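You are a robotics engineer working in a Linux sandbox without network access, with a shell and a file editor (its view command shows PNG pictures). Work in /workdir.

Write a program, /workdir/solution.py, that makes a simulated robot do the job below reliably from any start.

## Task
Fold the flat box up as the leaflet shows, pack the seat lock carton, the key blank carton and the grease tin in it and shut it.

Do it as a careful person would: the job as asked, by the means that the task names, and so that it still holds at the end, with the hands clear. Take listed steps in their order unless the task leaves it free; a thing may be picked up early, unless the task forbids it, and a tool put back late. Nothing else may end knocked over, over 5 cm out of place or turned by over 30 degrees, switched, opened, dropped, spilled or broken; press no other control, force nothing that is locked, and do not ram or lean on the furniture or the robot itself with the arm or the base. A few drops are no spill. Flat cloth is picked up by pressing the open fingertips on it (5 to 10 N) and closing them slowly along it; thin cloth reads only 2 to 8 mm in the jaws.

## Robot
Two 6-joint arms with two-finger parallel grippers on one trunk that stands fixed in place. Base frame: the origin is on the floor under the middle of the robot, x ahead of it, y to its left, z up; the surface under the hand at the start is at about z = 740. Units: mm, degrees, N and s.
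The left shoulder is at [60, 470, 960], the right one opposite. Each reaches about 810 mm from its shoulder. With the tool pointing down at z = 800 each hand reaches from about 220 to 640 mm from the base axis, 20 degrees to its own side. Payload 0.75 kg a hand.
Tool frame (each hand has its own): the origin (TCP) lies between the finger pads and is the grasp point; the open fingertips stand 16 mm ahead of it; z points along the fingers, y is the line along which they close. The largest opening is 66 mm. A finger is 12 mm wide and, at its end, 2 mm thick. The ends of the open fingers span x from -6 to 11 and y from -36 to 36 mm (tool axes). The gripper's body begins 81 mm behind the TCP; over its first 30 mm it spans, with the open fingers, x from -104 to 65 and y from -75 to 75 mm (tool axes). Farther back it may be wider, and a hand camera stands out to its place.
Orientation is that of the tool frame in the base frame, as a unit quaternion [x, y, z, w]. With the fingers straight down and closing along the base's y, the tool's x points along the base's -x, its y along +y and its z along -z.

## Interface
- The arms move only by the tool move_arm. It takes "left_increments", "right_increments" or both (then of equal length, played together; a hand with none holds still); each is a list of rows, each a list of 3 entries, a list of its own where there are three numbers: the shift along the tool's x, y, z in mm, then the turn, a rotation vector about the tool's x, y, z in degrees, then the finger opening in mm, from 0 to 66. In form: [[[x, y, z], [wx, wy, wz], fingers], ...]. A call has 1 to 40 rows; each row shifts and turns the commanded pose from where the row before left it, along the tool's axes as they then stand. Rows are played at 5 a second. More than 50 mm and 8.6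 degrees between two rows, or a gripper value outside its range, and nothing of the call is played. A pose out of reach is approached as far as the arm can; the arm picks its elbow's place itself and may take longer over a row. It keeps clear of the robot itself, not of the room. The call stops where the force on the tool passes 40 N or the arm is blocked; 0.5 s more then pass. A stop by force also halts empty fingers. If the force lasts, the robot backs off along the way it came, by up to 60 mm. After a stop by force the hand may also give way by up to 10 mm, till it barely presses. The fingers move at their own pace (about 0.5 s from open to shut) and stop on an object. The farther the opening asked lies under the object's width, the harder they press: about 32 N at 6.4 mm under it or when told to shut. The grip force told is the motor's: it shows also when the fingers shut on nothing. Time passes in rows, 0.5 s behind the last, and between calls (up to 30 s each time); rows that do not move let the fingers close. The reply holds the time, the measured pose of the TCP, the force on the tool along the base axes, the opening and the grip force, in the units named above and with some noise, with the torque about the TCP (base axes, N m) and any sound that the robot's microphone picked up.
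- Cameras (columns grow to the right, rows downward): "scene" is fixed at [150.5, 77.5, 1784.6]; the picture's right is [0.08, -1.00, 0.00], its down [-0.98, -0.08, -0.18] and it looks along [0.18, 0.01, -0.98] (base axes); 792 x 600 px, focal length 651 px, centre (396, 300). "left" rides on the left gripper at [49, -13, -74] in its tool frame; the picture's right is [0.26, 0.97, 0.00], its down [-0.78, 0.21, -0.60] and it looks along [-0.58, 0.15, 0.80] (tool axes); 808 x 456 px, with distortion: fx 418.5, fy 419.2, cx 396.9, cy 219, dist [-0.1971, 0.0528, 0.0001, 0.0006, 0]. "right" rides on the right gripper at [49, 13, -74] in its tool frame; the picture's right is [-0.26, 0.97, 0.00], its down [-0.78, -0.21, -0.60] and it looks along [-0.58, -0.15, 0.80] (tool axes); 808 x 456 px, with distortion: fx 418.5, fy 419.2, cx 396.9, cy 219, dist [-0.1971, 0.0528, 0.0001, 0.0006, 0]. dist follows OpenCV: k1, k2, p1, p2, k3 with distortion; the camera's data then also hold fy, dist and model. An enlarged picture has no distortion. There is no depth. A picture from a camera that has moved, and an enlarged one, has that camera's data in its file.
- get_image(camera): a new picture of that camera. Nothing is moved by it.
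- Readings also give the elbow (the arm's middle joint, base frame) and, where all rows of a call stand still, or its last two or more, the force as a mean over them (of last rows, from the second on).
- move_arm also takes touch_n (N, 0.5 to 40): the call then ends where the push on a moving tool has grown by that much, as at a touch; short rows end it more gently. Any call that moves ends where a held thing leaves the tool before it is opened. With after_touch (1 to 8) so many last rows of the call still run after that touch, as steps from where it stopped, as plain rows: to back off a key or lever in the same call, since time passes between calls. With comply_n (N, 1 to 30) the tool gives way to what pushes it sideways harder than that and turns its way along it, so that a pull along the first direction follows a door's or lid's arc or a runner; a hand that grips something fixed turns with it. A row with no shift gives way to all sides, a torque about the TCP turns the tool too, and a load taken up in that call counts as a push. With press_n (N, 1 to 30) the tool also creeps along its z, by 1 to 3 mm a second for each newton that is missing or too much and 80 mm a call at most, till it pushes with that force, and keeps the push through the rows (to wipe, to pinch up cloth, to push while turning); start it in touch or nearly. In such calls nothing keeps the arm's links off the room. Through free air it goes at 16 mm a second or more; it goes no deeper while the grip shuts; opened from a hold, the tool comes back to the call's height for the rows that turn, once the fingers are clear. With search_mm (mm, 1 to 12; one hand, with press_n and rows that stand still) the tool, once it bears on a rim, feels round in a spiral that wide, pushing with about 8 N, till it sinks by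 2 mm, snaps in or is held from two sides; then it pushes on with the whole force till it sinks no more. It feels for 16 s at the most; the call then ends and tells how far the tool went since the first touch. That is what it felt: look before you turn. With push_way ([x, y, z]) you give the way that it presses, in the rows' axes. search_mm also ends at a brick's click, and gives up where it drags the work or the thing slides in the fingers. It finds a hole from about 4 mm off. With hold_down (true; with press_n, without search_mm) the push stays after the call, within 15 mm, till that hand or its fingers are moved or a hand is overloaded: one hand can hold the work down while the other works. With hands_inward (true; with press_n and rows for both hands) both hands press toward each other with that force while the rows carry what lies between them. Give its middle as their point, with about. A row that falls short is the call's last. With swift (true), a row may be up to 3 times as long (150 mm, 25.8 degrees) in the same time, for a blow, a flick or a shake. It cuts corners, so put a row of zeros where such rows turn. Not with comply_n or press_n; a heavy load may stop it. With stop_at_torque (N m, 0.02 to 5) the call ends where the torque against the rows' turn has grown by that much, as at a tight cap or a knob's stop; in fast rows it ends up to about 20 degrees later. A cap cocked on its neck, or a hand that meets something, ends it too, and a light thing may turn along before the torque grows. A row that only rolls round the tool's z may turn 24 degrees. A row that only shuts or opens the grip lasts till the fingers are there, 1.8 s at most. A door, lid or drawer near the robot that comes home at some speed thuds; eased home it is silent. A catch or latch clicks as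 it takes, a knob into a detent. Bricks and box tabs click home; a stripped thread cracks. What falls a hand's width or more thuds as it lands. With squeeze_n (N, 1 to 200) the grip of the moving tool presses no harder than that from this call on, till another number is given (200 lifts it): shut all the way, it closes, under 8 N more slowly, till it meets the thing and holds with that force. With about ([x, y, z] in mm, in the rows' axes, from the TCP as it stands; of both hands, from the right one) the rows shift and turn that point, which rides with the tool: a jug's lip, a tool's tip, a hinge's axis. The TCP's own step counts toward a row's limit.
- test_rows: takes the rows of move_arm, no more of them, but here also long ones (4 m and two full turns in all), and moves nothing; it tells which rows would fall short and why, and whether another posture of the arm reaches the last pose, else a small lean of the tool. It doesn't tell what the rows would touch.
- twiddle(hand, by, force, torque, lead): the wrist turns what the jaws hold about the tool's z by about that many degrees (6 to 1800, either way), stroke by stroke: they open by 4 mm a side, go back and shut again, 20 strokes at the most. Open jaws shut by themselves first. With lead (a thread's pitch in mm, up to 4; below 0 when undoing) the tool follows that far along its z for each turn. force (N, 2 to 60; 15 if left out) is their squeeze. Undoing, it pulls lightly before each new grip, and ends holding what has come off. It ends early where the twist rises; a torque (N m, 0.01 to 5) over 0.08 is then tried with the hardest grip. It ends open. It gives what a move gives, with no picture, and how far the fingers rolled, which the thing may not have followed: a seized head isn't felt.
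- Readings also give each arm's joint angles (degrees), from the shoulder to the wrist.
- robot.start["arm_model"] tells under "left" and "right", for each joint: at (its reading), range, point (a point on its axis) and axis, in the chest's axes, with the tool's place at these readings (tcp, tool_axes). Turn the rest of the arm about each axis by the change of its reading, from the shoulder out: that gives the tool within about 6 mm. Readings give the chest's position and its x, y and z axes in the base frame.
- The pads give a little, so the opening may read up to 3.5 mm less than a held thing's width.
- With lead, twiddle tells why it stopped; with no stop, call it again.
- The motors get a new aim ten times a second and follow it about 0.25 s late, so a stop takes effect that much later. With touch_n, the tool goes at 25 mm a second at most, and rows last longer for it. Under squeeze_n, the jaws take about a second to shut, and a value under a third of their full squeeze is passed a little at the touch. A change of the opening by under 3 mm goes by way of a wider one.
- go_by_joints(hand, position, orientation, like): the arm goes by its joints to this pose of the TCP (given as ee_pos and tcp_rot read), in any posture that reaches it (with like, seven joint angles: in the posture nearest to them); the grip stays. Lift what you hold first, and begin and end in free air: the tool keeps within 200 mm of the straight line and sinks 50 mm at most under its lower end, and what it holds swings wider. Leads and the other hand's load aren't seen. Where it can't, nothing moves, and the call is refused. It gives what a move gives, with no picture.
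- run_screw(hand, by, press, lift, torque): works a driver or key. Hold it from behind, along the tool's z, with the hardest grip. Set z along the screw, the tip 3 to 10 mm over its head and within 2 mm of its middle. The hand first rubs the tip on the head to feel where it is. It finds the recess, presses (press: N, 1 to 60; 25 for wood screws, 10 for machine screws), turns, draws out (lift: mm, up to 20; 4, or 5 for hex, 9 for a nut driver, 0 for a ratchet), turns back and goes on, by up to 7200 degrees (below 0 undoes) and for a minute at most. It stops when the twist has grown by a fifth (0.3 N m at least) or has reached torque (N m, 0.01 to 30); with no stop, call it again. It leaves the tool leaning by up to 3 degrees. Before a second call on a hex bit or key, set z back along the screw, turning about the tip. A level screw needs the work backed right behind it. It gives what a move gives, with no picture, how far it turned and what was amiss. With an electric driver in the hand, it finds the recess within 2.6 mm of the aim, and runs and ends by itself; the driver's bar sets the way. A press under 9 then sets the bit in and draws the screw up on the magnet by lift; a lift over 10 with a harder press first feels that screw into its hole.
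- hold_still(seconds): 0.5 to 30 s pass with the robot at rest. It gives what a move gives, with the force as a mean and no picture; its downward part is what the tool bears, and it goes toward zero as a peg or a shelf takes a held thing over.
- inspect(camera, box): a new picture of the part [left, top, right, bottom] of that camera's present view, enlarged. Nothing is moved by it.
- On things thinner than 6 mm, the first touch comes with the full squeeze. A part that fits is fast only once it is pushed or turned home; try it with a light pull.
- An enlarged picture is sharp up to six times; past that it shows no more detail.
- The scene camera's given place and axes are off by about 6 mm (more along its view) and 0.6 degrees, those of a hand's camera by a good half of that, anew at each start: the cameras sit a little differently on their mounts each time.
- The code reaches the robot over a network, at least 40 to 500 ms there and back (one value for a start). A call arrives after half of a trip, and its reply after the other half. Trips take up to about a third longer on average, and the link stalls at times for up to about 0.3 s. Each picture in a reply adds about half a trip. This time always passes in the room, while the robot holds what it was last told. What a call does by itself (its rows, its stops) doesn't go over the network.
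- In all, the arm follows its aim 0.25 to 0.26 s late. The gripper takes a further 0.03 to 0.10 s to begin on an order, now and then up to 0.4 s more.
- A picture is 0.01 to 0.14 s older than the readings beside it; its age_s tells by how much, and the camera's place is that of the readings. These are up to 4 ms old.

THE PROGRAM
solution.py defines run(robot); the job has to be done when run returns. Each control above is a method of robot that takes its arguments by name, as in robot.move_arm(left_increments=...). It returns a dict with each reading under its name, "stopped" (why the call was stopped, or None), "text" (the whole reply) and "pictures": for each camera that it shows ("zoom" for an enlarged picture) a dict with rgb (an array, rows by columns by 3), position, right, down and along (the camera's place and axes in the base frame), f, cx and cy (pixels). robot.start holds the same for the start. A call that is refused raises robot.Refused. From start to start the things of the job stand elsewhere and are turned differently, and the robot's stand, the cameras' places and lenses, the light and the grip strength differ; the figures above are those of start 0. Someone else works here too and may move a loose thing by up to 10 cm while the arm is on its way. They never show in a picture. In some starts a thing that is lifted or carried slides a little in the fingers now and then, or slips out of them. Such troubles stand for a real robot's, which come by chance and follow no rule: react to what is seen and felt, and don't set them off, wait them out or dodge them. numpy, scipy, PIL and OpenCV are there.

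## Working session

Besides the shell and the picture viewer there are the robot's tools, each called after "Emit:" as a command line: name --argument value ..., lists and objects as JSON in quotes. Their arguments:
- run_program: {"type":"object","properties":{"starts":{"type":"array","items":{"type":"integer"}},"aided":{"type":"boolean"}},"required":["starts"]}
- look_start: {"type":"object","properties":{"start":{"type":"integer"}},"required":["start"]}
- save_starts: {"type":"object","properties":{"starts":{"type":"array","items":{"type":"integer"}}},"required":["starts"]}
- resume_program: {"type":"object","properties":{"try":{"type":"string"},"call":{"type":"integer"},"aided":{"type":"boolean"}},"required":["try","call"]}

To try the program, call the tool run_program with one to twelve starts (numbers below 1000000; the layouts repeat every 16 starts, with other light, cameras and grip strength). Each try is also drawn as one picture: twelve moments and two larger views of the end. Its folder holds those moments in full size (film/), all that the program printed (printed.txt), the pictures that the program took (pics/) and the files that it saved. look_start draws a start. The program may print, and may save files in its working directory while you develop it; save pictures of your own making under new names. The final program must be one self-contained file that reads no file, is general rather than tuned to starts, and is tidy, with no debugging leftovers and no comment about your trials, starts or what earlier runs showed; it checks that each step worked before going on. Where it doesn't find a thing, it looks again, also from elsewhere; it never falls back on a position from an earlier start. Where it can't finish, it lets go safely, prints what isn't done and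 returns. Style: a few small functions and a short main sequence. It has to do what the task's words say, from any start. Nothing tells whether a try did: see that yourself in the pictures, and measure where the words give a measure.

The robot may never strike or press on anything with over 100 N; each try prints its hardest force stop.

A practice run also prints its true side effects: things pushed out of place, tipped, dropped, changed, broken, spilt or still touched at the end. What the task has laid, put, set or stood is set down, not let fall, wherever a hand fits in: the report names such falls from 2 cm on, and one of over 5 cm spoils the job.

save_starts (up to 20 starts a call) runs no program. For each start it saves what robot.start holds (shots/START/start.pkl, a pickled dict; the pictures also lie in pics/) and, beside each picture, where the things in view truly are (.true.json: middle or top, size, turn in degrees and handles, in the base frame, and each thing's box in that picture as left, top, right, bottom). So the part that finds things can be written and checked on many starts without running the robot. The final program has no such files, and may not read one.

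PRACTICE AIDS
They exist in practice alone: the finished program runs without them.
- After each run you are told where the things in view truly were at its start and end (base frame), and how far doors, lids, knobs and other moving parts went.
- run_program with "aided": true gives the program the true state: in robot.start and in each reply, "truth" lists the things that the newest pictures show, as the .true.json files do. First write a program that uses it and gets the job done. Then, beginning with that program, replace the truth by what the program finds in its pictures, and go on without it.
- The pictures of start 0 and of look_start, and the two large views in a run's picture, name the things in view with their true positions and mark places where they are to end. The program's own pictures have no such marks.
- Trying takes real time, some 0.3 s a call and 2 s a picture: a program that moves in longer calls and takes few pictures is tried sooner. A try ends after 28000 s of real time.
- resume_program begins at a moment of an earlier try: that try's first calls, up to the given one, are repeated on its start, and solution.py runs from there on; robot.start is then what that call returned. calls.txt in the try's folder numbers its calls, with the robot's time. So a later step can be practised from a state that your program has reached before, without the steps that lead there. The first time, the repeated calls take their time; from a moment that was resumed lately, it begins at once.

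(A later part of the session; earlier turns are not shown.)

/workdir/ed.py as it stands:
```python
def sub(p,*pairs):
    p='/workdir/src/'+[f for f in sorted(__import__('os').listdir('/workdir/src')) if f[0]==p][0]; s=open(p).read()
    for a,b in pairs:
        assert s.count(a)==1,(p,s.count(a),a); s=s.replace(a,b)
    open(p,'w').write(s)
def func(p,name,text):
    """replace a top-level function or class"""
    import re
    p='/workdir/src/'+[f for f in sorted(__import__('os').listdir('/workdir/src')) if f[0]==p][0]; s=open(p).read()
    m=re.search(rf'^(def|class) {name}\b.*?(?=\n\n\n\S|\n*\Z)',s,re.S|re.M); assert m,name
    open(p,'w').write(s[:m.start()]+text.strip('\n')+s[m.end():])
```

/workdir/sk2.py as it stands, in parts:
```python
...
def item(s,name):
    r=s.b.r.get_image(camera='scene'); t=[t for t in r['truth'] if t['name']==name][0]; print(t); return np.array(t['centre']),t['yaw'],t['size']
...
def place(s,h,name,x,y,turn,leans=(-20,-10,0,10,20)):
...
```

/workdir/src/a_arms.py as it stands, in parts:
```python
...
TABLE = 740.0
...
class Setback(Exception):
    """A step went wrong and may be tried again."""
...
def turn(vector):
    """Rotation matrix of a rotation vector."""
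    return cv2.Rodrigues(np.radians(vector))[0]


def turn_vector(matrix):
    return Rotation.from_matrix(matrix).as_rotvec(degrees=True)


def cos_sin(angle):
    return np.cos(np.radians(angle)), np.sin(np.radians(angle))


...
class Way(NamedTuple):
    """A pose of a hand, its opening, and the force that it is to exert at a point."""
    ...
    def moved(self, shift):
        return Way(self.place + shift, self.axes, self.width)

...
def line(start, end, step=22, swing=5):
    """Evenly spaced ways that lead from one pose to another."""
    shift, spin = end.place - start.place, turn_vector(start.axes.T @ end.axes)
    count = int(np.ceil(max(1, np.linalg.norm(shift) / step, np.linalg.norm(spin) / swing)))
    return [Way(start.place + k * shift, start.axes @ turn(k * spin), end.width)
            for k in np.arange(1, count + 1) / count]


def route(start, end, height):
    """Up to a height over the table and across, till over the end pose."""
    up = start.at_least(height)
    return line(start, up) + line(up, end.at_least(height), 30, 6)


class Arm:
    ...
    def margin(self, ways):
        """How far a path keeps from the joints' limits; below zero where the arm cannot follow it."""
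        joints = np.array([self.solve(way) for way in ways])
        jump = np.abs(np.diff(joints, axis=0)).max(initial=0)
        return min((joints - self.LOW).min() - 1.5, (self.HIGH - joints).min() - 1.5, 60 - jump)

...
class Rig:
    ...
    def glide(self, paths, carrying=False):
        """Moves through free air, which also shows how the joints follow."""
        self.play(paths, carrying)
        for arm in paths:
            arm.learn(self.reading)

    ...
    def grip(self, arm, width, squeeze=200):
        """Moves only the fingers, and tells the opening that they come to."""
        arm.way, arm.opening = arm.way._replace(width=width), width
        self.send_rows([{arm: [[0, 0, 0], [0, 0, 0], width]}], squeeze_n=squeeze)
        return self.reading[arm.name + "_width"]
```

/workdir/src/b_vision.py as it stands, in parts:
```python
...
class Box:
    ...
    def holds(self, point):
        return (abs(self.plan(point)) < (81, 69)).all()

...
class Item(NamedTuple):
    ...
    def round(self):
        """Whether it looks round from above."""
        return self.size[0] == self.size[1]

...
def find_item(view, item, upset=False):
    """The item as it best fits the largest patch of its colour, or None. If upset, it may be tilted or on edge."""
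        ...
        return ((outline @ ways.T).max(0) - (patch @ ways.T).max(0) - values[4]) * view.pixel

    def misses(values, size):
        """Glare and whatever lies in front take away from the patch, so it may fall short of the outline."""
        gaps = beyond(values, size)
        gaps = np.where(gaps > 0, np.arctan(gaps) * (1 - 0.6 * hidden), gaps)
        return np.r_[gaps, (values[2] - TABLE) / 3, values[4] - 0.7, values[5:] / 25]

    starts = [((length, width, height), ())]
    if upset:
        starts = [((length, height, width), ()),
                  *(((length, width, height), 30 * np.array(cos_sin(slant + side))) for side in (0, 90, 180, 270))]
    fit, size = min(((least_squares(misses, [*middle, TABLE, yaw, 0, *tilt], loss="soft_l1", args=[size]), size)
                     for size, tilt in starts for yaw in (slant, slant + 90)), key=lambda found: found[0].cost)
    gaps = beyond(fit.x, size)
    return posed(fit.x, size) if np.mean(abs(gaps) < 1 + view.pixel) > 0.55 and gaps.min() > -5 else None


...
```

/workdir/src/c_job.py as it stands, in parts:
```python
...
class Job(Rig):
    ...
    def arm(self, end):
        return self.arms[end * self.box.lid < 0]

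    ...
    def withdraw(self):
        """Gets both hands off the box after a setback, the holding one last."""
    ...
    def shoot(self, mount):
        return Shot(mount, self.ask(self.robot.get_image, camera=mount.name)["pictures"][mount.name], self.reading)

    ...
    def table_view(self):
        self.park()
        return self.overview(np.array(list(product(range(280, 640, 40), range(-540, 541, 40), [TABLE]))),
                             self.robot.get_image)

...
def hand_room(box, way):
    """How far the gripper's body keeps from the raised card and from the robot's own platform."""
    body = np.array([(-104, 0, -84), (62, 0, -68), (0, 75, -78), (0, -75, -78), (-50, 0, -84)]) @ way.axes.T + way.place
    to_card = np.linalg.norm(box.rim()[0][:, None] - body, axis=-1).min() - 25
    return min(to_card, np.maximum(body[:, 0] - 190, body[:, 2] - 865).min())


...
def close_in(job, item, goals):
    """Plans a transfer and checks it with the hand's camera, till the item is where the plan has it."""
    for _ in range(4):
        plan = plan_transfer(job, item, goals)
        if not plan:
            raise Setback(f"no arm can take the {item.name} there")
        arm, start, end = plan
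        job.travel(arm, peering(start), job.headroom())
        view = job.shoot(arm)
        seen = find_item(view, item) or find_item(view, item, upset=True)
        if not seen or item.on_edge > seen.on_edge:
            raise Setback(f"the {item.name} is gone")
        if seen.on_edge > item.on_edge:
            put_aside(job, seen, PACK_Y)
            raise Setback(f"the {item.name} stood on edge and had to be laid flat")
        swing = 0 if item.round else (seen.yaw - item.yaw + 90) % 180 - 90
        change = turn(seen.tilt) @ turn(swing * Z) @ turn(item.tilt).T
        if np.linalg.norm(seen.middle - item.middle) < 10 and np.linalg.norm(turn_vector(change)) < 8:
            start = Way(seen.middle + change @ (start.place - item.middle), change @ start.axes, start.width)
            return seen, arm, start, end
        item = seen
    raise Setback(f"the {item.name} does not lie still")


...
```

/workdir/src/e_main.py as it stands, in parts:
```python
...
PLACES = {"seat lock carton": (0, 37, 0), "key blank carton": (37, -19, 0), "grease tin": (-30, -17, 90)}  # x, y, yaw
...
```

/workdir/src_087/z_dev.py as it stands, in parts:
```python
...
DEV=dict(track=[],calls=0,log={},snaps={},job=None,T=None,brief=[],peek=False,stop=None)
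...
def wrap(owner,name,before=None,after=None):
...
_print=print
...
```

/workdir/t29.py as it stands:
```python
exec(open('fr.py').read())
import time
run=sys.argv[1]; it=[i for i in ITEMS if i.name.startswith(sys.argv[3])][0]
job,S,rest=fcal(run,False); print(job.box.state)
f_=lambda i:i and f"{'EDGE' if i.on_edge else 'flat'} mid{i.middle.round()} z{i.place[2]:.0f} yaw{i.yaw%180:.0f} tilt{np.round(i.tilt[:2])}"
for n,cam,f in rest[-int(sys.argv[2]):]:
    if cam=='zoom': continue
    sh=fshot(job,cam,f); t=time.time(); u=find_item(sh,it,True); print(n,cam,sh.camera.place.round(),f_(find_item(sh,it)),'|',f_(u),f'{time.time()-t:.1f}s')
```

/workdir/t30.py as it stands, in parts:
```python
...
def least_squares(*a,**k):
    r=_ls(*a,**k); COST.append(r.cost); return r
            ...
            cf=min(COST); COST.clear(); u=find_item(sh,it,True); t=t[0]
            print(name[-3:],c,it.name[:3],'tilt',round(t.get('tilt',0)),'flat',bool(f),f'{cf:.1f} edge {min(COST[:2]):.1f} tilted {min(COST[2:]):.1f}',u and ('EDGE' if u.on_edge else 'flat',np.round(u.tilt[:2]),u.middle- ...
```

```bash
cd /workdir; cat > e.py <<'EOF'
from ed import *
sub('b',('''    starts = [((length, width, height), ())]
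    if upset:
        starts = [((length, height, width), ()),
                  *(((length, width, height), 30 * np.array(cos_sin(slant + side))) for side in (0, 90, 180, 270))]
    fit, size = min(((least_squares(misses, [*middle, TABLE, yaw, 0, *tilt], loss="soft_l1", args=[size]), size)
                     for size, tilt in starts for yaw in (slant, slant + 90)), key=lambda found: found[0].cost)
''','''    flat, on_edge = (length, width, height), (length, height, width)
    upsets = [(on_edge, (0, 0)), *((flat, 30 * np.array(cos_sin(slant + side))) for side in (0, 90, 180, 270))]
    fits = [(least_squares(misses, [*middle, TABLE, yaw, 0, *tilt], loss="soft_l1", args=[size]), size)
            for size, tilt in [(flat, ())] + upsets * upset for yaw in (slant, slant + 90)]
    fit, size = min(fits, key=lambda found: found[0].cost + 2 * len(found[0].x))  # a tilt has to fit clearly better
'''))
sub('c',('''        view = job.shoot(arm)
        seen = find_item(view, item) or find_item(view, item, upset=True)
''','''        seen = find_item(job.shoot(arm), item, upset=True)
'''),('''np.linalg.norm(turn_vector(change)) < 8''','''np.linalg.norm(turn_vector(change)) < 10'''))
EOF
PYTHONPATH=. python3 e.py; sed -i 's/edge {min(COST\[:2\]):.1f} tilted {min(COST\[2:\]):.1f}/edge {min(COST[2:4]):.1f} tilted {min(COST[4:]):.1f}/' t30.py;  python3 t30.py 088_start215 088_start216 088_start218 | grep -v "tilt 0 " | sed 's/array//g' &  python3 t29.py 087_start215 12 grease > /tmp/b.txt; python3 t29.py 085_start209 12 seat >> /tmp/b.txt; wait; cat /tmp/b.txt
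```

```text
215 69 gre tilt 83 flat True 13.9 edge 3.0 tilted 13.2 ('EDGE', ([ 3., -9.]), ([ 5.4, -2.1, -1.7]))
215 94 key tilt 90 flat False 23.9 edge 4.1 tilted 13.5 ('EDGE', ([-2., -4.]), ([ 5.8,  0.1, -1.8]))
215 99 key tilt 90 flat False 22.0 edge 1.5 tilted 10.5 ('EDGE', ([0., 0.]), ([ 5.3, -1. , -2. ]))
215 116 gre tilt 83 flat False 14.7 edge 2.7 tilted 13.9 ('EDGE', ([ 4., -8.]), ([ 5.5, -2.2, -1.2]))
215 121 gre tilt 83 flat True 14.4 edge 5.4 tilted 14.0 ('EDGE', ([-3.,  0.]), ([ 5.6, -4.6, -1.9]))
215 149 key tilt 90 flat False 23.3 edge 1.2 tilted 16.4 ('EDGE', ([-0.,  1.]), ([ 3.9, -0.1, -2.5]))
215 154 key tilt 90 flat False 22.7 edge 1.8 tilted 5.1 ('EDGE', ([-0.,  1.]), ([ 3.9,  0.1, -3.6]))
216 69 gre tilt 83 flat True 15.3 edge 1.5 tilted 12.5 ('EDGE', ([-8.,  4.]), ([-4.6,  1.8, -0.9]))
216 94 gre tilt 83 flat False 15.2 edge 2.7 tilted 14.4 ('EDGE', ([-6., -0.]), ([-3.3,  0.3, -2.9]))
216 99 gre tilt 83 flat False 14.6 edge 1.7 tilted 13.8 ('EDGE', ([-9.,  1.]), ([-3.7,  0.8, -1.1]))
216 118 key tilt 90 flat False 15.5 edge 11.8 tilted 6.0 ('flat', ([-44., -78.]), ([-4.3, -1.4,  3.6]))
216 123 key tilt 90 flat False 22.3 edge 1.4 tilted 15.5 ('EDGE', ([0., 0.]), ([-3.8,  3.4, -2.8]))
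218 69 gre tilt 83 flat False 17.6 edge 1.7 tilted 8.7 ('EDGE', ([ 5., -6.]), ([ 4.5,  2.1, -1.2]))
218 74 gre tilt 83 flat False 14.7 edge 2.6 tilted 14.3 ('EDGE', ([10., -8.]), ([ 5.3,  1.3, -1.8]))
218 105 key tilt 90 flat False 21.4 edge 1.9 tilted 14.3 ('EDGE', ([ 0., -0.]), ([ 6. ,  2.1, -3. ]))
218 110 key tilt 90 flat False 21.7 edge 1.9 tilted 16.2 ('EDGE', ([ 0., -0.]), ([ 9.4,  1.1, -3.2]))
218 127 gre tilt 180 flat True 0.8 edge 9.6 tilted 0.8 ('flat', ([0, 0]), ([ 5.2,  2. , -0.5]))
218 140 gre tilt 83 flat True 15.0 edge 2.5 tilted 13.7 ('EDGE', ([  1., -10.]), ([ 5.4,  0.6, -1.4]))
218 166 key tilt 90 flat False 22.8 edge 2.1 tilted 13.4 ('EDGE', ([-0.,  0.]), ([ 6.8,  3.3, -3.2]))
218 171 key tilt 90 flat False 22.8 edge 2.3 tilted 14.8 ('EDGE', ([ 0., -0.]), ([ 9.7,  0.8, -3.1]))
{'x': np.float64(395.3745258862946), 'y': np.float64(-155.9817627352311), 'yaw': np.float64(-2.607244120986349)}
156 scene [  50.   -2. 1783.] flat mid[361. 196. 750.] z740 yaw177 tilt[0 0] | EDGE mid[357. 194. 763.] z740 yaw173 tilt[-9.  1.] 0.4s
157 scene [  50.   -2. 1783.] flat mid[361. 196. 750.] z740 yaw87 tilt[0 0] | EDGE mid[357. 194. 763.] z740 yaw172 tilt[-9.  1.] 0.3s
160 left [442. 207. 917.] None | EDGE mid[356. 194. 760.] z737 yaw177 tilt[-8. -4.] 0.3s
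166 left [ 288.  361. 1004.] flat mid[362. 184. 751.] z741 yaw170 tilt[0 0] | EDGE mid[358. 193. 762.] z739 yaw177 tilt[-5.  5.] 0.3s
167 right [ 286. -362. 1000.] flat mid[357. 222. 750.] z740 yaw49 tilt[0 0] | EDGE mid[359. 192. 762.] z740 yaw175 tilt[-2. -1.] 0.3s
169 scene [  50.   -2. 1783.] flat mid[361. 196. 750.] z740 yaw87 tilt[0 0] | EDGE mid[357. 194. 763.] z740 yaw176 tilt[-11.  -2.] 0.3s
170 scene [  50.   -2. 1783.] flat mid[361. 196. 750.] z740 yaw87 tilt[0 0] | EDGE mid[357. 194. 763.] z740 yaw173 tilt[-9.  1.] 0.3s
173 left [443. 207. 918.] None | EDGE mid[356. 195. 760.] z738 yaw173 tilt[-2. -8.] 0.4s
179 left [ 286.  361. 1004.] flat mid[361. 184. 751.] z741 yaw80 tilt[0 0] | flat mid[358. 190. 760.] z740 yaw159 tilt[ 29. -17.] 0.3s
180 right [ 284. -360. 1002.] flat mid[357. 223. 750.] z740 yaw95 tilt[0 0] | EDGE mid[359. 192. 763.] z740 yaw176 tilt[-5. -2.] 0.3s
{'x': np.float64(430.99115995879976), 'y': np.float64(-125.78802400654408), 'yaw': np.float64(17.4539312123606)}
505 right [ 411. -406.  930.] flat mid[ 434. -390.  748.] z737 yaw62 tilt[0 0] | flat mid[ 434. -390.  748.] z737 yaw62 tilt[0 0] 0.2s
516 right [ 359. -110.  995.] None | None 0.2s
518 scene [ 226. -220. 1737.] None | flat mid[337.  34. 778.] z740 yaw5 tilt[-5. 44.] 0.2s
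520 left [ 270.  283. 1104.] None | None 0.2s
521 right [ 268. -287. 1105.] None | None 0.0s
522 scene [ 226. -220. 1737.] None | flat mid[337.  34. 778.] z740 yaw5 tilt[-5. 44.] 0.2s
524 left [ 267.  466. 1104.] None | None 0.0s
525 right [ 266. -467. 1106.] None | None 0.0s
526 scene [ 226. -220. 1737.] None | flat mid[337.  34. 778.] z740 yaw5 tilt[-5. 44.] 0.3s
528 left [ 268.  115. 1105.] None | flat mid[338.  31. 777.] z739 yaw2 tilt[-2. 44.] 0.2s
529 right [ 270. -114. 1107.] None | None 0.2s
530 scene [ 226. -220. 1737.] None | flat mid[338.  33. 778.] z740 yaw4 tilt[-6. 44.] 0.3s
```

```bash
cd /workdir; cat > e.py <<'EOF'
from ed import *
sub('b',('''    upsets = [(on_edge, (0, 0)), *((flat, 30 * np.array(cos_sin(slant + side))) for side in (0, 90, 180, 270))]
''','''    upsets = list(product((flat, on_edge), 20 * np.transpose(cos_sin(slant + np.arange(0, 360, 90)))))
'''))
EOF
PYTHONPATH=. python3 e.py; sed -i 's/edge {min(COST\[2:4\]):.1f} tilted {min(COST\[4:\]):.1f}/edge {min(COST[10:]):.1f} tilted {min(COST[2:10]):.1f}/' t30.py;  python3 t30.py 088_start215 088_start216 088_start218 | grep -v "tilt 0 " | sed 's/array//g' &  python3 t29.py 085_start209 12 seat > /tmp/b.txt; wait; grep -v "None | None" /tmp/b.txt
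```

```text
215 69 gre tilt 83 flat True 13.9 edge 3.0 tilted 13.2 ('EDGE', ([ 3., -9.]), ([ 5.4, -2.1, -1.7]))
215 94 key tilt 90 flat False 23.9 edge 2.2 tilted 13.5 ('EDGE', ([-2.,  1.]), ([ 5.4, -0.9, -0.3]))
215 99 key tilt 90 flat False 22.0 edge 1.4 tilted 14.5 ('EDGE', ([0., 0.]), ([ 5.3, -1. , -2.1]))
215 116 gre tilt 83 flat False 14.7 edge 2.7 tilted 13.9 ('EDGE', ([ 4., -8.]), ([ 5.5, -2.2, -1.2]))
215 121 gre tilt 83 flat True 14.4 edge 2.7 tilted 13.9 ('EDGE', ([ -5., -12.]), ([ 6.6, -4.4, -1.2]))
215 149 key tilt 90 flat False 23.3 edge 1.2 tilted 16.5 ('EDGE', ([-0.,  1.]), ([ 3.9, -0.1, -2.4]))
215 154 key tilt 90 flat False 22.7 edge 1.8 tilted 14.4 ('EDGE', ([-0.,  1.]), ([ 3.9, -0. , -3.4]))
216 69 gre tilt 83 flat True 15.3 edge 1.5 tilted 5.3 ('EDGE', ([-8.,  4.]), ([-4.6,  1.8, -0.9]))
216 94 gre tilt 83 flat False 15.2 edge 2.7 tilted 14.4 ('EDGE', ([-6., -0.]), ([-3.3,  0.3, -2.9]))
216 99 gre tilt 83 flat False 14.6 edge 1.7 tilted 13.7 ('EDGE', ([-9.,  1.]), ([-3.7,  0.8, -1.1]))
216 118 key tilt 90 flat False 15.5 edge 2.7 tilted 8.6 ('EDGE', ([-7.,  5.]), ([-4.2, -0.9,  2.8]))
216 123 key tilt 90 flat False 22.3 edge 1.4 tilted 14.2 ('EDGE', ([0., 0.]), ([-3.8,  3.5, -2.9]))
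218 69 gre tilt 83 flat False 17.6 edge 1.7 tilted 8.6 ('EDGE', ([ 7., -1.]), ([ 4.5,  2.1, -1.2]))
218 74 gre tilt 83 flat False 14.7 edge 2.6 tilted 13.9 ('EDGE', ([10., -8.]), ([ 5.2,  1.3, -1.7]))
218 105 key tilt 90 flat False 21.4 edge 1.9 tilted 15.3 ('EDGE', ([ 0., -0.]), ([ 6. ,  2.1, -3. ]))
218 110 key tilt 90 flat False 21.7 edge 1.9 tilted 17.4 ('EDGE', ([ 1., -0.]), ([ 9.4,  1.2, -3.1]))
218 127 gre tilt 180 flat True 0.8 edge 9.6 tilted 0.7 ('flat', ([0, 0]), ([ 5.2,  2. , -0.5]))
218 140 gre tilt 83 flat True 15.0 edge 2.5 tilted 13.7 ('EDGE', ([  1., -10.]), ([ 5.4,  0.6, -1.4]))
218 166 key tilt 90 flat False 22.8 edge 2.1 tilted 14.1 ('EDGE', ([-0.,  0.]), ([ 6.8,  3.3, -3.2]))
218 171 key tilt 90 flat False 22.8 edge 2.2 tilted 15.4 ('EDGE', ([ 0., -0.]), ([ 9.6,  0.9, -2.9]))
{'x': np.float64(430.99115995879976), 'y': np.float64(-125.78802400654408), 'yaw': np.float64(17.4539312123606)}
505 right [ 411. -406.  930.] flat mid[ 434. -390.  748.] z737 yaw62 tilt[0 0] | flat mid[ 434. -390.  748.] z737 yaw62 tilt[0 0] 0.3s
516 right [ 359. -110.  995.] None | flat mid[337.  36. 777.] z740 yaw6 tilt[-4. 43.] 0.4s
518 scene [ 226. -220. 1737.] None | flat mid[337.  34. 778.] z740 yaw5 tilt[-5. 44.] 0.5s
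522 scene [ 226. -220. 1737.] None | flat mid[337.  34. 778.] z740 yaw5 tilt[-5. 44.] 0.3s
526 scene [ 226. -220. 1737.] None | flat mid[337.  34. 778.] z740 yaw5 tilt[-5. 44.] 0.3s
530 scene [ 226. -220. 1737.] None | flat mid[338.  33. 778.] z740 yaw4 tilt[-6. 44.] 0.4s
```

```bash
cd /workdir
cat > x7.py <<'EOF'

_set_down=set_down; DROPPED=set(); RNG=[]
def truth_of(job,name):
    t=[t for t in job.table_view() and DEV['log'][DEV['calls']if DEV['calls'] in DEV['log'] else max(k for k in DEV['log'] if isinstance(k,int))].get('truth',[]) if t['name']==name]
    return t and f"{np.round(job.box.axes.T@(np.array(t[0]['centre'])-job.box.origin)).astype(int)} yaw{t[0]['yaw']%180:.0f} tilt{t[0].get('tilt',0):.0f}"
def set_down(job,arm,item,way,height):
    if not job.locked or item.name in DROPPED or not job.box.holds(way.place): return _set_down(job,arm,item,way,height)
    DROPPED.add(item.name)
    if not RNG: RNG.append(np.random.default_rng(int(abs(job.box['x'])*1000)))
    rng=RNG[0]; way=way._replace(width=0)
    for k in range(200):
        a=rng.uniform(0,360); place=job.box.origin+job.box.axes@[rng.uniform(-85,85),rng.uniform(-85,70),0]; place[2]=TABLE+height+rng.uniform(5,20)
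        w=Way(place,turn(rng.uniform(20,55)*(1-k/200)*np.r_[cos_sin(a),0])@turn(rng.uniform(-40,40)*Z)@way.axes,0)
        path=route(arm.way,way,height+15); path+=line(path[-1],w)
        if arm.margin(path+[w.moved(60*Z)])>2 and hand_room(job.box,w)>0: break
    job.glide({arm:path},True); job.grip(arm,66); job.withdraw()
    _print(DEV['calls'],'DROP',item.name[:4],truth_of(job,item.name))
    raise Setback('injected')
def packed_report(r,job):
    T=DEV['log'][max(k for k in DEV['log'] if isinstance(k,int))]
    seen={}
    for k in sorted(k for k in DEV['log'] if isinstance(k,int))[-8:]:
        for t in DEV['log'][k].get('truth',[]):
            if t['name'] in PLACES: seen[t['name'][:4]]=f"{np.round(job.box.axes.T@(np.array(t['centre'])-job.box.origin)).astype(int)} tilt{t.get('tilt',0):.0f}"
    _print('PACKED',seen)
wrap(None,'pack',None,packed_report)
EOF
./build dev exp=x7.py; python3 -c "import solution"; cp -r src src_089
```

```text
(no output)
```

Emit:
run_program --starts '[215,216,217,218,220,221,222,223,212,213]' --aided true

```text
start 215: the program ran to its end; ended at 1311 s after 751 calls; force stops 0; side effects: spares tin was dropped, not set down; grease tin was let fall 11 cm into its place; picture: runs/089_start215/film.png
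truly, at the start (base frame, mm): flat box middle [390.0, -153.0, 741.0], turned -3.0 degrees; seat lock carton middle [603.0, -414.0, 751.0], turned -55.0 degrees; flat box inside top [390.0, -152.0, 743.0], turned -3.0 degrees; key blank carton middle [385.0, -519.0, 749.0], turned 137.0 degrees; grease tin middle [312.0, 196.0, 750.0], turned -135.0 degrees; flat box left back ear middle [289.0, -57.0, 741.0], turned to 0.0 degrees (shut 90.0, open 0.0); flat box left lid wing middle [303.0, 34.0, 741.0], turned to 0.0 degrees (shut 90.0, open 0.0); flat box back wall middle [394.0, -61.0, 741.0], turned to -0.0 degrees (shut 90.0, open 0.0); flat box lid middle [398.0, 27.0, 741.0], turned to 0.0 degrees (shut 90.0, open 0.0); flat box left side middle [285.0, -149.0, 741.0], turned to -0.0 degrees (shut 90.0, open 0.0); flat box lid flap middle [401.0, 109.0, 741.0], turned to 0.0 degrees (shut 90.0, open 0.0); flat box right lid wing middle [492.0, 25.0, 741.0], turned to 0.0 degrees (shut 90.0, open 0.0); flat box right back ear middle [499.0, -66.0, 741.0], turned to 0.0 degrees (shut 90.0, open 0.0); flat box left front ear middle [281.0, -244.0, 741.0], turned to -0.0 degrees (shut 90.0, open 0.0); flat box front wall middle [386.0, -246.0, 741.0], turned to -0.0 degrees (shut 90.0, open 0.0); flat box right side middle [495.0, -158.0, 741.0], turned to -0.0 degrees (shut 90.0, open 0.0)
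truly, at the end (base frame, mm): flat box middle [381.0, -8.0, 741.0], turned 0.0 degrees; seat lock carton middle [382.0, 33.0, 754.0], turned 2.0 degrees; flat box inside top [381.0, -7.0, 743.0], turned 0.0 degrees; key blank carton middle [411.0, -22.0, 752.0], turned 179.0 degrees; grease tin middle [431.0, -48.0, 766.0], turned 165.0 degrees; flat box lid flap middle [379.0, 229.0, 825.0], turned to 50.5 degrees (shut 90.0, open 0.0)
truly, parts that move: flat box left back ear turns from 90 (shut) to 0 (open) degrees: 0 at the start, -9.2 to 172 on the way, 92.6 at the end; flat box left lid wing turns from 90 (shut) to 0 (open) degrees: 0 at the start, 0 to 172 on the way, 90.9 at the end; flat box back wall turns from 90 (shut) to 0 (open) degrees: -0 at the start, -0.6 to 66.7 on the way, 22.5 at the end; flat box lid turns from 90 (shut) to 0 (open) degrees: 0 at the start, -0.8 to 2.5 on the way, -0.6 at the end; flat box left side turns from 90 (shut) to 0 (open) degrees: -0 at the start, -0 to 139.8 on the way, 89.1 at the end; flat box lid flap turns from 90 (shut) to 0 (open) degrees: 0 at the start, 0 to 102.4 on the way, 50.5 at the end; flat box right lid wing turns from 90 (shut) to 0 (open) degrees: 0 at the start, 0 to 172 on the way, 91.1 at the end; flat box right back ear turns from 90 (shut) to 0 (open) degrees: 0 at the start, -1.4 to 172 on the way, 90.5 at the end
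467 DROP seat [-17 -12  24] yaw151 tilt90
469 Packing: injected
491 Packing: the seat lock carton stood on edge and had to be laid flat
531 DROP key  [-63   3  20] yaw120 tilt90
533 Packing: injected
564 Packing: the key blank carton is gone
593 Packing: the key blank carton is gone
633 Packing: the key blank carton is gone
651 Packing: the key blank carton is gone
673 Packing: the key blank carton is gone
706 Packing: the key blank carton stood on edge and had to be laid flat
749 DROP grea [ 44 -38  26] yaw165 tilt124
751 Packing: injected
751 Not done (the goods do not go into the box): the grease tin is not packed, the lid is not shut
BRIEF 751 cpu73 1311.2 grea slide slide FS=-1/70 NS=-1/72 FBE=88/89 NBE=88/88 FFE=-1/74 NFE=72/72 top=53/54+1 front=46/46 clicks2:90+89 drag FBE=94/97 NBE=93/92 drag FW=91/92 NW=91/92 flap=50/51 drag back=24/25 SETBACK@465 SETBACK@469 seat SETBACK@491 seat SETBACK@529 SETBACK@533 SETBACK@564 SETBACK@593 SETBACK@633 SETBACK@651 SETBACK@673 key  SETBACK@706 key  SETBACK@747 SETBACK@751 SETBACK@751 | (381,-8,0.3) err(5.7,-2.3,0.2) front89 top90 inner89 back22 flap50 FBE90/99 FW91 NFE90 NBE93 NW91/105

start 216: the program ran to its end; ended at 1248 s after 751 calls; force stops 0; side effects: spares tin was dropped, not set down; spares keys was dropped, not set down; key blank carton was let fall 6 cm into its place; grease tin was let fall 11 cm into its place; picture: runs/089_start216/film.png
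truly, at the start (base frame, mm): flat box middle [412.0, -1.0, 741.0], turned 19.0 degrees; seat lock carton middle [446.0, -297.0, 751.0], turned -119.0 degrees; flat box inside top [411.0, 0.0, 743.0], turned 19.0 degrees; key blank carton middle [338.0, -325.0, 749.0], turned 176.0 degrees; grease tin middle [439.0, 394.0, 750.0], turned -37.0 degrees; flat box left front ear middle [344.0, -126.0, 741.0], turned to -0.0 degrees (shut 90.0, open 0.0); flat box back wall middle [381.0, 86.0, 741.0], turned to -0.0 degrees (shut 90.0, open 0.0); flat box lid middle [352.0, 169.0, 741.0], turned to 0.0 degrees (shut 90.0, open 0.0); flat box left lid wing middle [261.0, 140.0, 741.0], turned to 0.0 degrees (shut 90.0, open 0.0); flat box left back ear middle [282.0, 51.0, 741.0], turned to 0.0 degrees (shut 90.0, open 0.0); flat box left side middle [312.0, -36.0, 741.0], turned to -0.0 degrees (shut 90.0, open 0.0); flat box wall top middle [451.0, -114.0, 741.0], turned to -0.0 degrees (shut 90.0, open 0.0); flat box front wall middle [442.0, -89.0, 741.0], turned to -0.0 degrees (shut 90.0, open 0.0); flat box inner wall middle [460.0, -139.0, 741.0], turned to 0.0 degrees (shut 90.0, open 0.0); flat box lid flap middle [324.0, 247.0, 741.0], turned to 0.0 degrees (shut 90.0, open 0.0); flat box right lid wing middle [440.0, 203.0, 741.0], turned to 0.0 degrees (shut 90.0, open 0.0)
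truly, at the end (base frame, mm): flat box middle [395.0, -5.0, 741.0], turned 1.0 degrees; seat lock carton middle [390.0, 38.0, 754.0], turned -180.0 degrees; flat box inside top [395.0, -4.0, 743.0], turned 1.0 degrees; key blank carton middle [428.0, -22.0, 752.0], turned -179.0 degrees; grease tin middle [461.0, 22.0, 765.0], turned -95.0 degrees; flat box right lid wing middle [470.0, 163.0, 803.0], turned to 90.9 degrees (shut 90.0, open 0.0); flat box right back ear middle [450.0, 63.0, 765.0], turned to 85.4 degrees (shut 90.0, open 0.0); flat box right side middle [477.0, -4.0, 765.0], turned to 89.3 degrees (shut 90.0, open 0.0); flat box lid middle [393.0, 166.0, 785.0], turned to -0.3 degrees (shut 90.0, open 0.0); flat box back wall middle [394.0, 85.0, 751.0], turned to 23.4 degrees (shut 90.0, open 0.0); flat box lid flap middle [392.0, 230.0, 829.0], turned to 50.2 degrees (shut 90.0, open 0.0); flat box left back ear middle [339.0, 60.0, 765.0], turned to 88.2 degrees (shut 90.0, open 0.0); flat box left lid wing middle [316.0, 160.0, 803.0], turned to 90.5 degrees (shut 90.0, open 0.0); flat box right front ear middle [449.0, -71.0, 765.0], turned to 89.6 degrees (shut 90.0, open 0.0); flat box wall top middle [396.0, -71.0, 789.0], turned to 90.1 degrees (shut 90.0, open 0.0); box leaflet middle [687.0, 57.0, 873.0], turned -98.0 degrees
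truly, parts that move: flat box left front ear turns from 90 (shut) to 0 (open) degrees: -0 at the start, -6.1 to 143.5 on the way, 89.6 at the end; flat box back wall turns from 90 (shut) to 0 (open) degrees: -0 at the start, -0.7 to 67.2 on the way, 23.4 at the end; flat box lid turns from 90 (shut) to 0 (open) degrees: 0 at the start, -0.8 to 8.7 on the way, -0.3 at the end; flat box left lid wing turns from 90 (shut) to 0 (open) degrees: 0 at the start, 0 to 172 on the way, 90.5 at the end; flat box left back ear turns from 90 (shut) to 0 (open) degrees: 0 at the start, -6.1 to 172 on the way, 88.2 at the end; flat box left side turns from 90 (shut) to 0 (open) degrees: -0 at the start, -0 to 138.4 on the way, 90.6 at the end; flat box wall top turns from 90 (shut) to 0 (open) degrees: -0 at the start, -0 to 109 on the way, 90.1 at the end; flat box front wall turns from 90 (shut) to 0 (open) degrees: -0 at the start, -0 to 91.9 on the way, 89.4 at the end
76 Putting the key blank carton aside: missed the key blank carton
506 DROP seat [62  7 41] yaw0 tilt45
508 Packing: injected
548 DROP key  [22 -6 20] yaw163 tilt90
550 Packing: injected
575 Packing: the key blank carton stood on edge and had to be laid flat
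616 DROP grea [71 24 25] yaw85 tilt83
618 Packing: injected
634 Packing: no arm can take the grease tin there
653 Packing: no arm can take the grease tin there
672 Packing: the grease tin is gone
701 Packing: no arm can take the grease tin there
720 Packing: no arm can take the grease tin there
749 Packing: no arm can take the grease tin there
751 Not done (the goods do not go into the box): the grease tin is not packed, the lid is not shut
BRIEF 751 cpu90 1247.9 seat SETBACK@76 key  slide slide FS=-1/70 drag NS=-1/71 FBE=86/86 NBE=89/88 FFE=-1/72 NFE=74/76 top=53/54+1 front=43/43 clicks2:90+89 FBE=91/92 NBE=93/93 drag FW=91/92 slip NW=91/90 flap=51/51 drag back=24/25 SETBACK@504 SETBACK@508 seat SETBACK@546 SETBACK@550 key  SETBACK@575 key  SETBACK@616 SETBACK@618 SETBACK@634 SETBACK@653 SETBACK@672 SETBACK@701 SETBACK@720 SETBACK@749 SETBACK@751 | (395,-5,0.9) err(-4.5,1.8,0.0) front89 top90 inner89 back23 flap50 FFE90 FBE85/95 FW91 NBE88/93 NW90/86

start 217: the program ran to its end; ended at 1094 s after 638 calls; force stops 0; side effects: none; picture: runs/089_start217/film.png
truly, at the start (base frame, mm): flat box middle [440.0, -122.0, 741.0], turned 13.0 degrees; seat lock carton middle [590.0, -270.0, 751.0], turned -80.0 degrees; flat box inside top [439.0, -121.0, 743.0], turned 13.0 degrees; key blank carton middle [385.0, -378.0, 749.0], turned -115.0 degrees; grease tin middle [398.0, 342.0, 750.0], turned -51.0 degrees; flat box left lid wing middle [307.0, 35.0, 741.0], turned to 0.0 degrees (shut 90.0, open 0.0); flat box lid middle [400.0, 53.0, 741.0], turned to -0.0 degrees (shut 90.0, open 0.0); flat box left back ear middle [317.0, -56.0, 741.0], turned to 0.0 degrees (shut 90.0, open 0.0); flat box back wall middle [419.0, -32.0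, 741.0], turned to -0.0 degrees (shut 90.0, open 0.0); flat box inner wall middle [472.0, -265.0, 741.0], turned to 0.0 degrees (shut 90.0, open 0.0); flat box lid flap middle [382.0, 134.0, 741.0], turned to 0.0 degrees (shut 90.0, open 0.0); flat box wall top middle [466.0, -239.0, 741.0], turned to -0.0 degrees (shut 90.0, open 0.0); flat box right lid wing middle [492.0, 77.0, 741.0], turned to 0.0 degrees (shut 90.0, open 0.0); flat box front wall middle [460.0, -213.0, 741.0], turned to -0.0 degrees (shut 90.0, open 0.0); flat box left front ear middle [358.0, -238.0, 741.0], turned to -0.0 degrees (shut 90.0, open 0.0); flat box left side middle [337.0, -146.0, 741.0], turned to -0.0 degrees (shut 90.0, open 0.0)
truly, at the end (base frame, mm): flat box middle [385.0, -125.0, 741.0], turned 0.0 degrees; flat box inside top [385.0, -123.0, 743.0], turned 0.0 degrees; flat box wall top middle [385.0, -191.0, 789.0], turned to 90.0 degrees (shut 90.0, open 0.0)
truly, parts that move: flat box left lid wing turns from 90 (shut) to 0 (open) degrees: 0 at the start, 0 to 172 on the way, 91.4 at the end; flat box lid turns from 90 (shut) to 0 (open) degrees: -0 at the start, -0.7 to 91.9 on the way, 91.9 at the end; flat box left back ear turns from 90 (shut) to 0 (open) degrees: 0 at the start, -8.8 to 172 on the way, 89.9 at the end; flat box back wall turns from 90 (shut) to 0 (open) degrees: -0 at the start, -0.8 to 90.6 on the way, 87.3 at the end; flat box inner wall turns from 90 (shut) to 0 (open) degrees: 0 at the start, 0 to 99.6 on the way, 89.1 at the end; flat box lid flap turns from 90 (shut) to 0 (open) degrees: 0 at the start, 0 to 124 on the way, 87.5 at the end; flat box wall top turns from 90 (shut) to 0 (open) degrees: -0 at the start, -0 to 108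 on the way, 90 at the end; flat box right lid wing turns from 90 (shut) to 0 (open) degrees: 0 at the start, 0 to 172 on the way, 90.9 at the end
448 DROP seat [45 39 38] yaw3 tilt38
450 Packing: injected
461 Packing: no arm can take the seat lock carton there
483 Packing: the seat lock carton is gone
528 DROP key  [-44 -14  12] yaw162 tilt0
530 Packing: injected
568 DROP grea [ -38 -129   10] yaw71 tilt180
570 Packing: injected
PACKED {'seat': '[-19  39  14] tilt0', 'key ': '[ 38 -18  12] tilt0', 'grea': '[-30 -21  13] tilt180'}
638 The box is folded, packed and shut.
BRIEF 638 cpu68 1094.2 seat slide slide FS=-1/70 NS=-1/72 FBE=88/90 NBE=88/91 FFE=-1/71 NFE=72/71 top=53/53+1 front=46/45 clicks2:90+89 FBE=93/96 NBE=93/94 drag FW=91/92 NW=92/92 flap=51/51 drag back=25/25 SETBACK@446 SETBACK@450 SETBACK@461 SETBACK@483 seat SETBACK@526 SETBACK@530 key  SETBACK@568 SETBACK@570 grea packedx9 drag lid=92/90 | (385,-125,-0.0) err(3.0,0.3,0.4) front89 top90 inner89 lid92 flap88/68 FS91 FW91 NS90 NFE90 NBE90/94 NW91

start 218: the program ran to its end; ended at 1285 s after 721 calls; force stops 0; side effects: spares box on the floor; spares keys on the floor; spares keys was dropped, not set down; picture: runs/089_start218/film.png
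truly, at the start (base frame, mm): flat box middle [403.0, 30.0, 741.0], turned -173.0 degrees; seat lock carton middle [513.0, -290.0, 751.0], turned 165.0 degrees; flat box inside top [403.0, 28.0, 743.0], turned -173.0 degrees; key blank carton middle [325.0, -299.0, 749.0], turned -147.0 degrees; grease tin middle [362.0, 345.0, 750.0], turned -97.0 degrees; flat box right front ear middle [287.0, 112.0, 741.0], turned to -0.0 degrees (shut 90.0, open 0.0); flat box wall top middle [389.0, 149.0, 741.0], turned to -0.0 degrees (shut 90.0, open 0.0); flat box front wall middle [392.0, 122.0, 741.0], turned to -0.0 degrees (shut 90.0, open 0.0); flat box inner wall middle [385.0, 175.0, 741.0], turned to 0.0 degrees (shut 90.0, open 0.0); flat box right side middle [298.0, 17.0, 741.0], turned to 0.0 degrees (shut 90.0, open 0.0); flat box right lid wing middle [331.0, -163.0, 741.0], turned to 0.0 degrees (shut 90.0, open 0.0); flat box left front ear middle [496.0, 137.0, 741.0], turned to -0.0 degrees (shut 90.0, open 0.0); flat box lid flap middle [435.0, -231.0, 741.0], turned to 0.0 degrees (shut 90.0, open 0.0); flat box lid middle [425.0, -149.0, 741.0], turned to -0.0 degrees (shut 90.0, open 0.0); flat box left side middle [507.0, 43.0, 741.0], turned to -0.0 degrees (shut 90.0, open 0.0); flat box right back ear middle [310.0, -74.0, 741.0], turned to 0.0 degrees (shut 90.0, open 0.0)
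truly, at the end (base frame, mm): flat box middle [322.0, -438.0, 83.0], turned -91.0 degrees; flat box inside top [323.0, -440.0, 83.0], turned -91.0 degrees; key blank carton middle [645.0, -899.0, 17.0], turned 177.0 degrees; grease tin middle [362.0, 345.0, 750.0], turned -97.0 degrees
truly, parts that move: flat box right front ear turns from 90 (shut) to 0 (open) degrees: -0 at the start, -6.9 to 143.2 on the way, 89.6 at the end; flat box wall top turns from 90 (shut) to 0 (open) degrees: -0 at the start, -0 to 112.2 on the way, 90 at the end; flat box front wall turns from 90 (shut) to 0 (open) degrees: -0 at the start, -0 to 96.7 on the way, 89.4 at the end; flat box inner wall turns from 90 (shut) to 0 (open) degrees: 0 at the start, 0 to 108.3 on the way, 89.1 at the end; flat box right side turns from 90 (shut) to 0 (open) degrees: 0 at the start, 0 to 138.7 on the way, 89.1 at the end; flat box right lid wing turns from 90 (shut) to 0 (open) degrees: 0 at the start, 0 to 172 on the way, 90.9 at the end; flat box left front ear turns from 90 (shut) to 0 (open) degrees: -0 at the start, -1.2 to 140.2 on the way, 89.6 at the end; flat box lid flap turns from 90 (shut) to 0 (open) degrees: 0 at the start, 0 to 106.9 on the way, 50.9 at the end
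464 Packing: stopped in row 10 (right hand): the held thing left the tool; the commanded pose is now the measured one
502 DROP key  [47 81 25] yaw174 tilt69
504 Packing: injected
529 Packing: the key blank carton does not lie still
554 Packing: missed the key blank carton
585 Packing: missed the key blank carton
607 Putting the key blank carton aside: the key blank carton stood on edge and had to be laid flat
633 Putting the key blank carton aside: missed the key blank carton
661 Putting the key blank carton aside: the key blank carton stood on edge and had to be laid flat
704 Putting the key blank carton aside: the key blank carton stood on edge and had to be laid flat
721 Not done (the box cannot be made out): the key blank carton is not packed, the grease tin is not packed, the lid is not shut
BRIEF 721 cpu74 1284.1 seat key  slide FS=-1/70 NS=-1/72 FBE=87/89 NBE=87/86 FFE=-1/72 NFE=74/75 top=56/56+1 drag front=46/46 clicks2:91+88 FBE=93/93 NBE=92/93 drag FW=-1/92 NW=92/91 flap=53/53 drag back=24/25 SETBACK@464 seat SETBACK@502 SETBACK@504 SETBACK@529 SETBACK@554 SETBACK@585 key  SETBACK@607 SETBACK@633 key  SETBACK@661 key  SETBACK@704 SETBACK@721 | (525,-226,31.6) err(7.4,2.2,0.0) front89 top90 inner89 back22 flap51 FS92 FBE103/98 NS89 NBE81/93 NW91/107

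start 220: the program ran to its end; ended at 1163 s after 709 calls; force stops 6, the hardest at 42 N; side effects: spares keys was dropped, not set down; key blank carton was let fall 7 cm into its place; picture: runs/089_start220/film.png
truly, at the start (base frame, mm): flat box middle [467.0, -63.0, 741.0], turned 9.0 degrees; seat lock carton middle [446.0, -380.0, 751.0], turned -7.0 degrees; flat box inside top [467.0, -62.0, 743.0], turned 9.0 degrees; key blank carton middle [333.0, -281.0, 749.0], turned 53.0 degrees; grease tin middle [630.0, 242.0, 750.0], turned 174.0 degrees; flat box left lid wing middle [345.0, 103.0, 741.0], turned to 0.0 degrees (shut 90.0, open 0.0); flat box left front ear middle [378.0, -173.0, 741.0], turned to -0.0 degrees (shut 90.0, open 0.0); flat box left back ear middle [349.0, 11.0, 741.0], turned to 0.0 degrees (shut 90.0, open 0.0); flat box inner wall middle [490.0, -208.0, 741.0], turned to 0.0 degrees (shut 90.0, open 0.0); flat box lid middle [439.0, 115.0, 741.0], turned to -0.0 degrees (shut 90.0, open 0.0); flat box wall top middle [486.0, -182.0, 741.0], turned to -0.0 degrees (shut 90.0, open 0.0); flat box back wall middle [453.0, 28.0, 741.0], turned to -0.0 degrees (shut 90.0, open 0.0); flat box front wall middle [482.0, -155.0, 741.0], turned to -0.0 degrees (shut 90.0, open 0.0); flat box lid flap middle [427.0, 197.0, 741.0], turned to 0.0 degrees (shut 90.0, open 0.0); flat box left side middle [364.0, -80.0, 741.0], turned to -0.0 degrees (shut 90.0, open 0.0); flat box right lid wing middle [532.0, 132.0, 741.0], turned to 0.0 degrees (shut 90.0, open 0.0)
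truly, at the end (base frame, mm): flat box middle [412.0, 19.0, 741.0], turned 7.0 degrees; seat lock carton middle [414.0, 24.0, 754.0], turned -175.0 degrees; flat box inside top [412.0, 21.0, 743.0], turned 7.0 degrees; key blank carton middle [461.0, -18.0, 752.0], turned 7.0 degrees; grease tin middle [630.0, 242.0, 750.0], turned 174.0 degrees; flat box wall top middle [420.0, -47.0, 788.0], turned to 93.7 degrees (shut 90.0, open 0.0); flat box left front ear middle [368.0, -53.0, 765.0], turned to 89.6 degrees (shut 90.0, open 0.0); flat box inner wall middle [419.0, -43.0, 765.0], turned to 85.4 degrees (shut 90.0, open 0.0); flat box front wall middle [420.0, -50.0, 765.0], turned to 89.4 degrees (shut 90.0, open 0.0); flat box left side middle [331.0, 9.0, 765.0], turned to 90.1 degrees (shut 90.0, open 0.0); flat box left back ear middle [350.0, 77.0, 765.0], turned to 91.7 degrees (shut 90.0, open 0.0); flat box right side middle [493.0, 28.0, 765.0], turned to 89.7 degrees (shut 90.0, open 0.0); flat box right back ear middle [459.0, 90.0, 765.0], turned to 91.9 degrees (shut 90.0, open 0.0); flat box back wall middle [401.0, 110.0, 749.0], turned to 17.5 degrees (shut 90.0, open 0.0); flat box left lid wing middle [315.0, 183.0, 790.0], turned to 91.1 degrees (shut 90.0, open 0.0); flat box lid middle [391.0, 193.0, 773.0], turned to -2.1 degrees (shut 90.0, open 0.0)
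truly, parts that move: flat box left lid wing turns from 90 (shut) to 0 (open) degrees: 0 at the start, 0 to 172 on the way, 91.1 at the end; flat box left front ear turns from 90 (shut) to 0 (open) degrees: -0 at the start, -9.1 to 143.6 on the way, 89.6 at the end; flat box left back ear turns from 90 (shut) to 0 (open) degrees: 0 at the start, -9.1 to 172 on the way, 91.7 at the end; flat box inner wall turns from 90 (shut) to 0 (open) degrees: 0 at the start, 0 to 100.9 on the way, 85.4 at the end; flat box lid turns from 90 (shut) to 0 (open) degrees: -0 at the start, -2.1 to 9.7 on the way, -2.1 at the end; flat box wall top turns from 90 (shut) to 0 (open) degrees: -0 at the start, -0 to 110.8 on the way, 93.7 at the end; flat box back wall turns from 90 (shut) to 0 (open) degrees: -0 at the start, -0.7 to 65.3 on the way, 17.5 at the end; flat box front wall turns from 90 (shut) to 0 (open) degrees: -0 at the start, -0 to 99.4 on the way, 89.4 at the end
464 Packing: missed the seat lock carton
484 DROP seat [ 22 -98  21] yaw178 tilt90
486 Packing: injected
508 Packing: the seat lock carton stood on edge and had to be laid flat
548 DROP key  [ 47 -40  12] yaw1 tilt0
550 Packing: injected
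563 Packing: stopped in row 4 (right hand): the force on the tool passed its limit at 42 N (the readings are from after the stop); the commanded pose is now the measured one
581 Packing: stopped in row 4 (right hand): the force on the tool passed its limit at 40 N (the readings are from after the stop); the commanded pose is now the measured one
615 Packing: stopped in row 4 (right hand): the force on the tool passed its limit at 42 N (the readings are from after the stop); the commanded pose is now the measured one
633 Packing: stopped in row 4 (right hand): the force on the tool passed its limit at 40 N (the readings are from after the stop); the commanded pose is now the measured one
667 Packing: stopped in row 4 (right hand): the force on the tool passed its limit at 40 N (the readings are from after the stop); the commanded pose is now the measured one
685 Packing: stopped in row 4 (right hand): the force on the tool passed its limit at 40 N (the readings are from after the stop); the commanded pose is now the measured one
705 Packing: missed the key blank carton
709 Not done (the goods do not go into the box): the key blank carton is not packed, the grease tin is not packed, the lid is not shut
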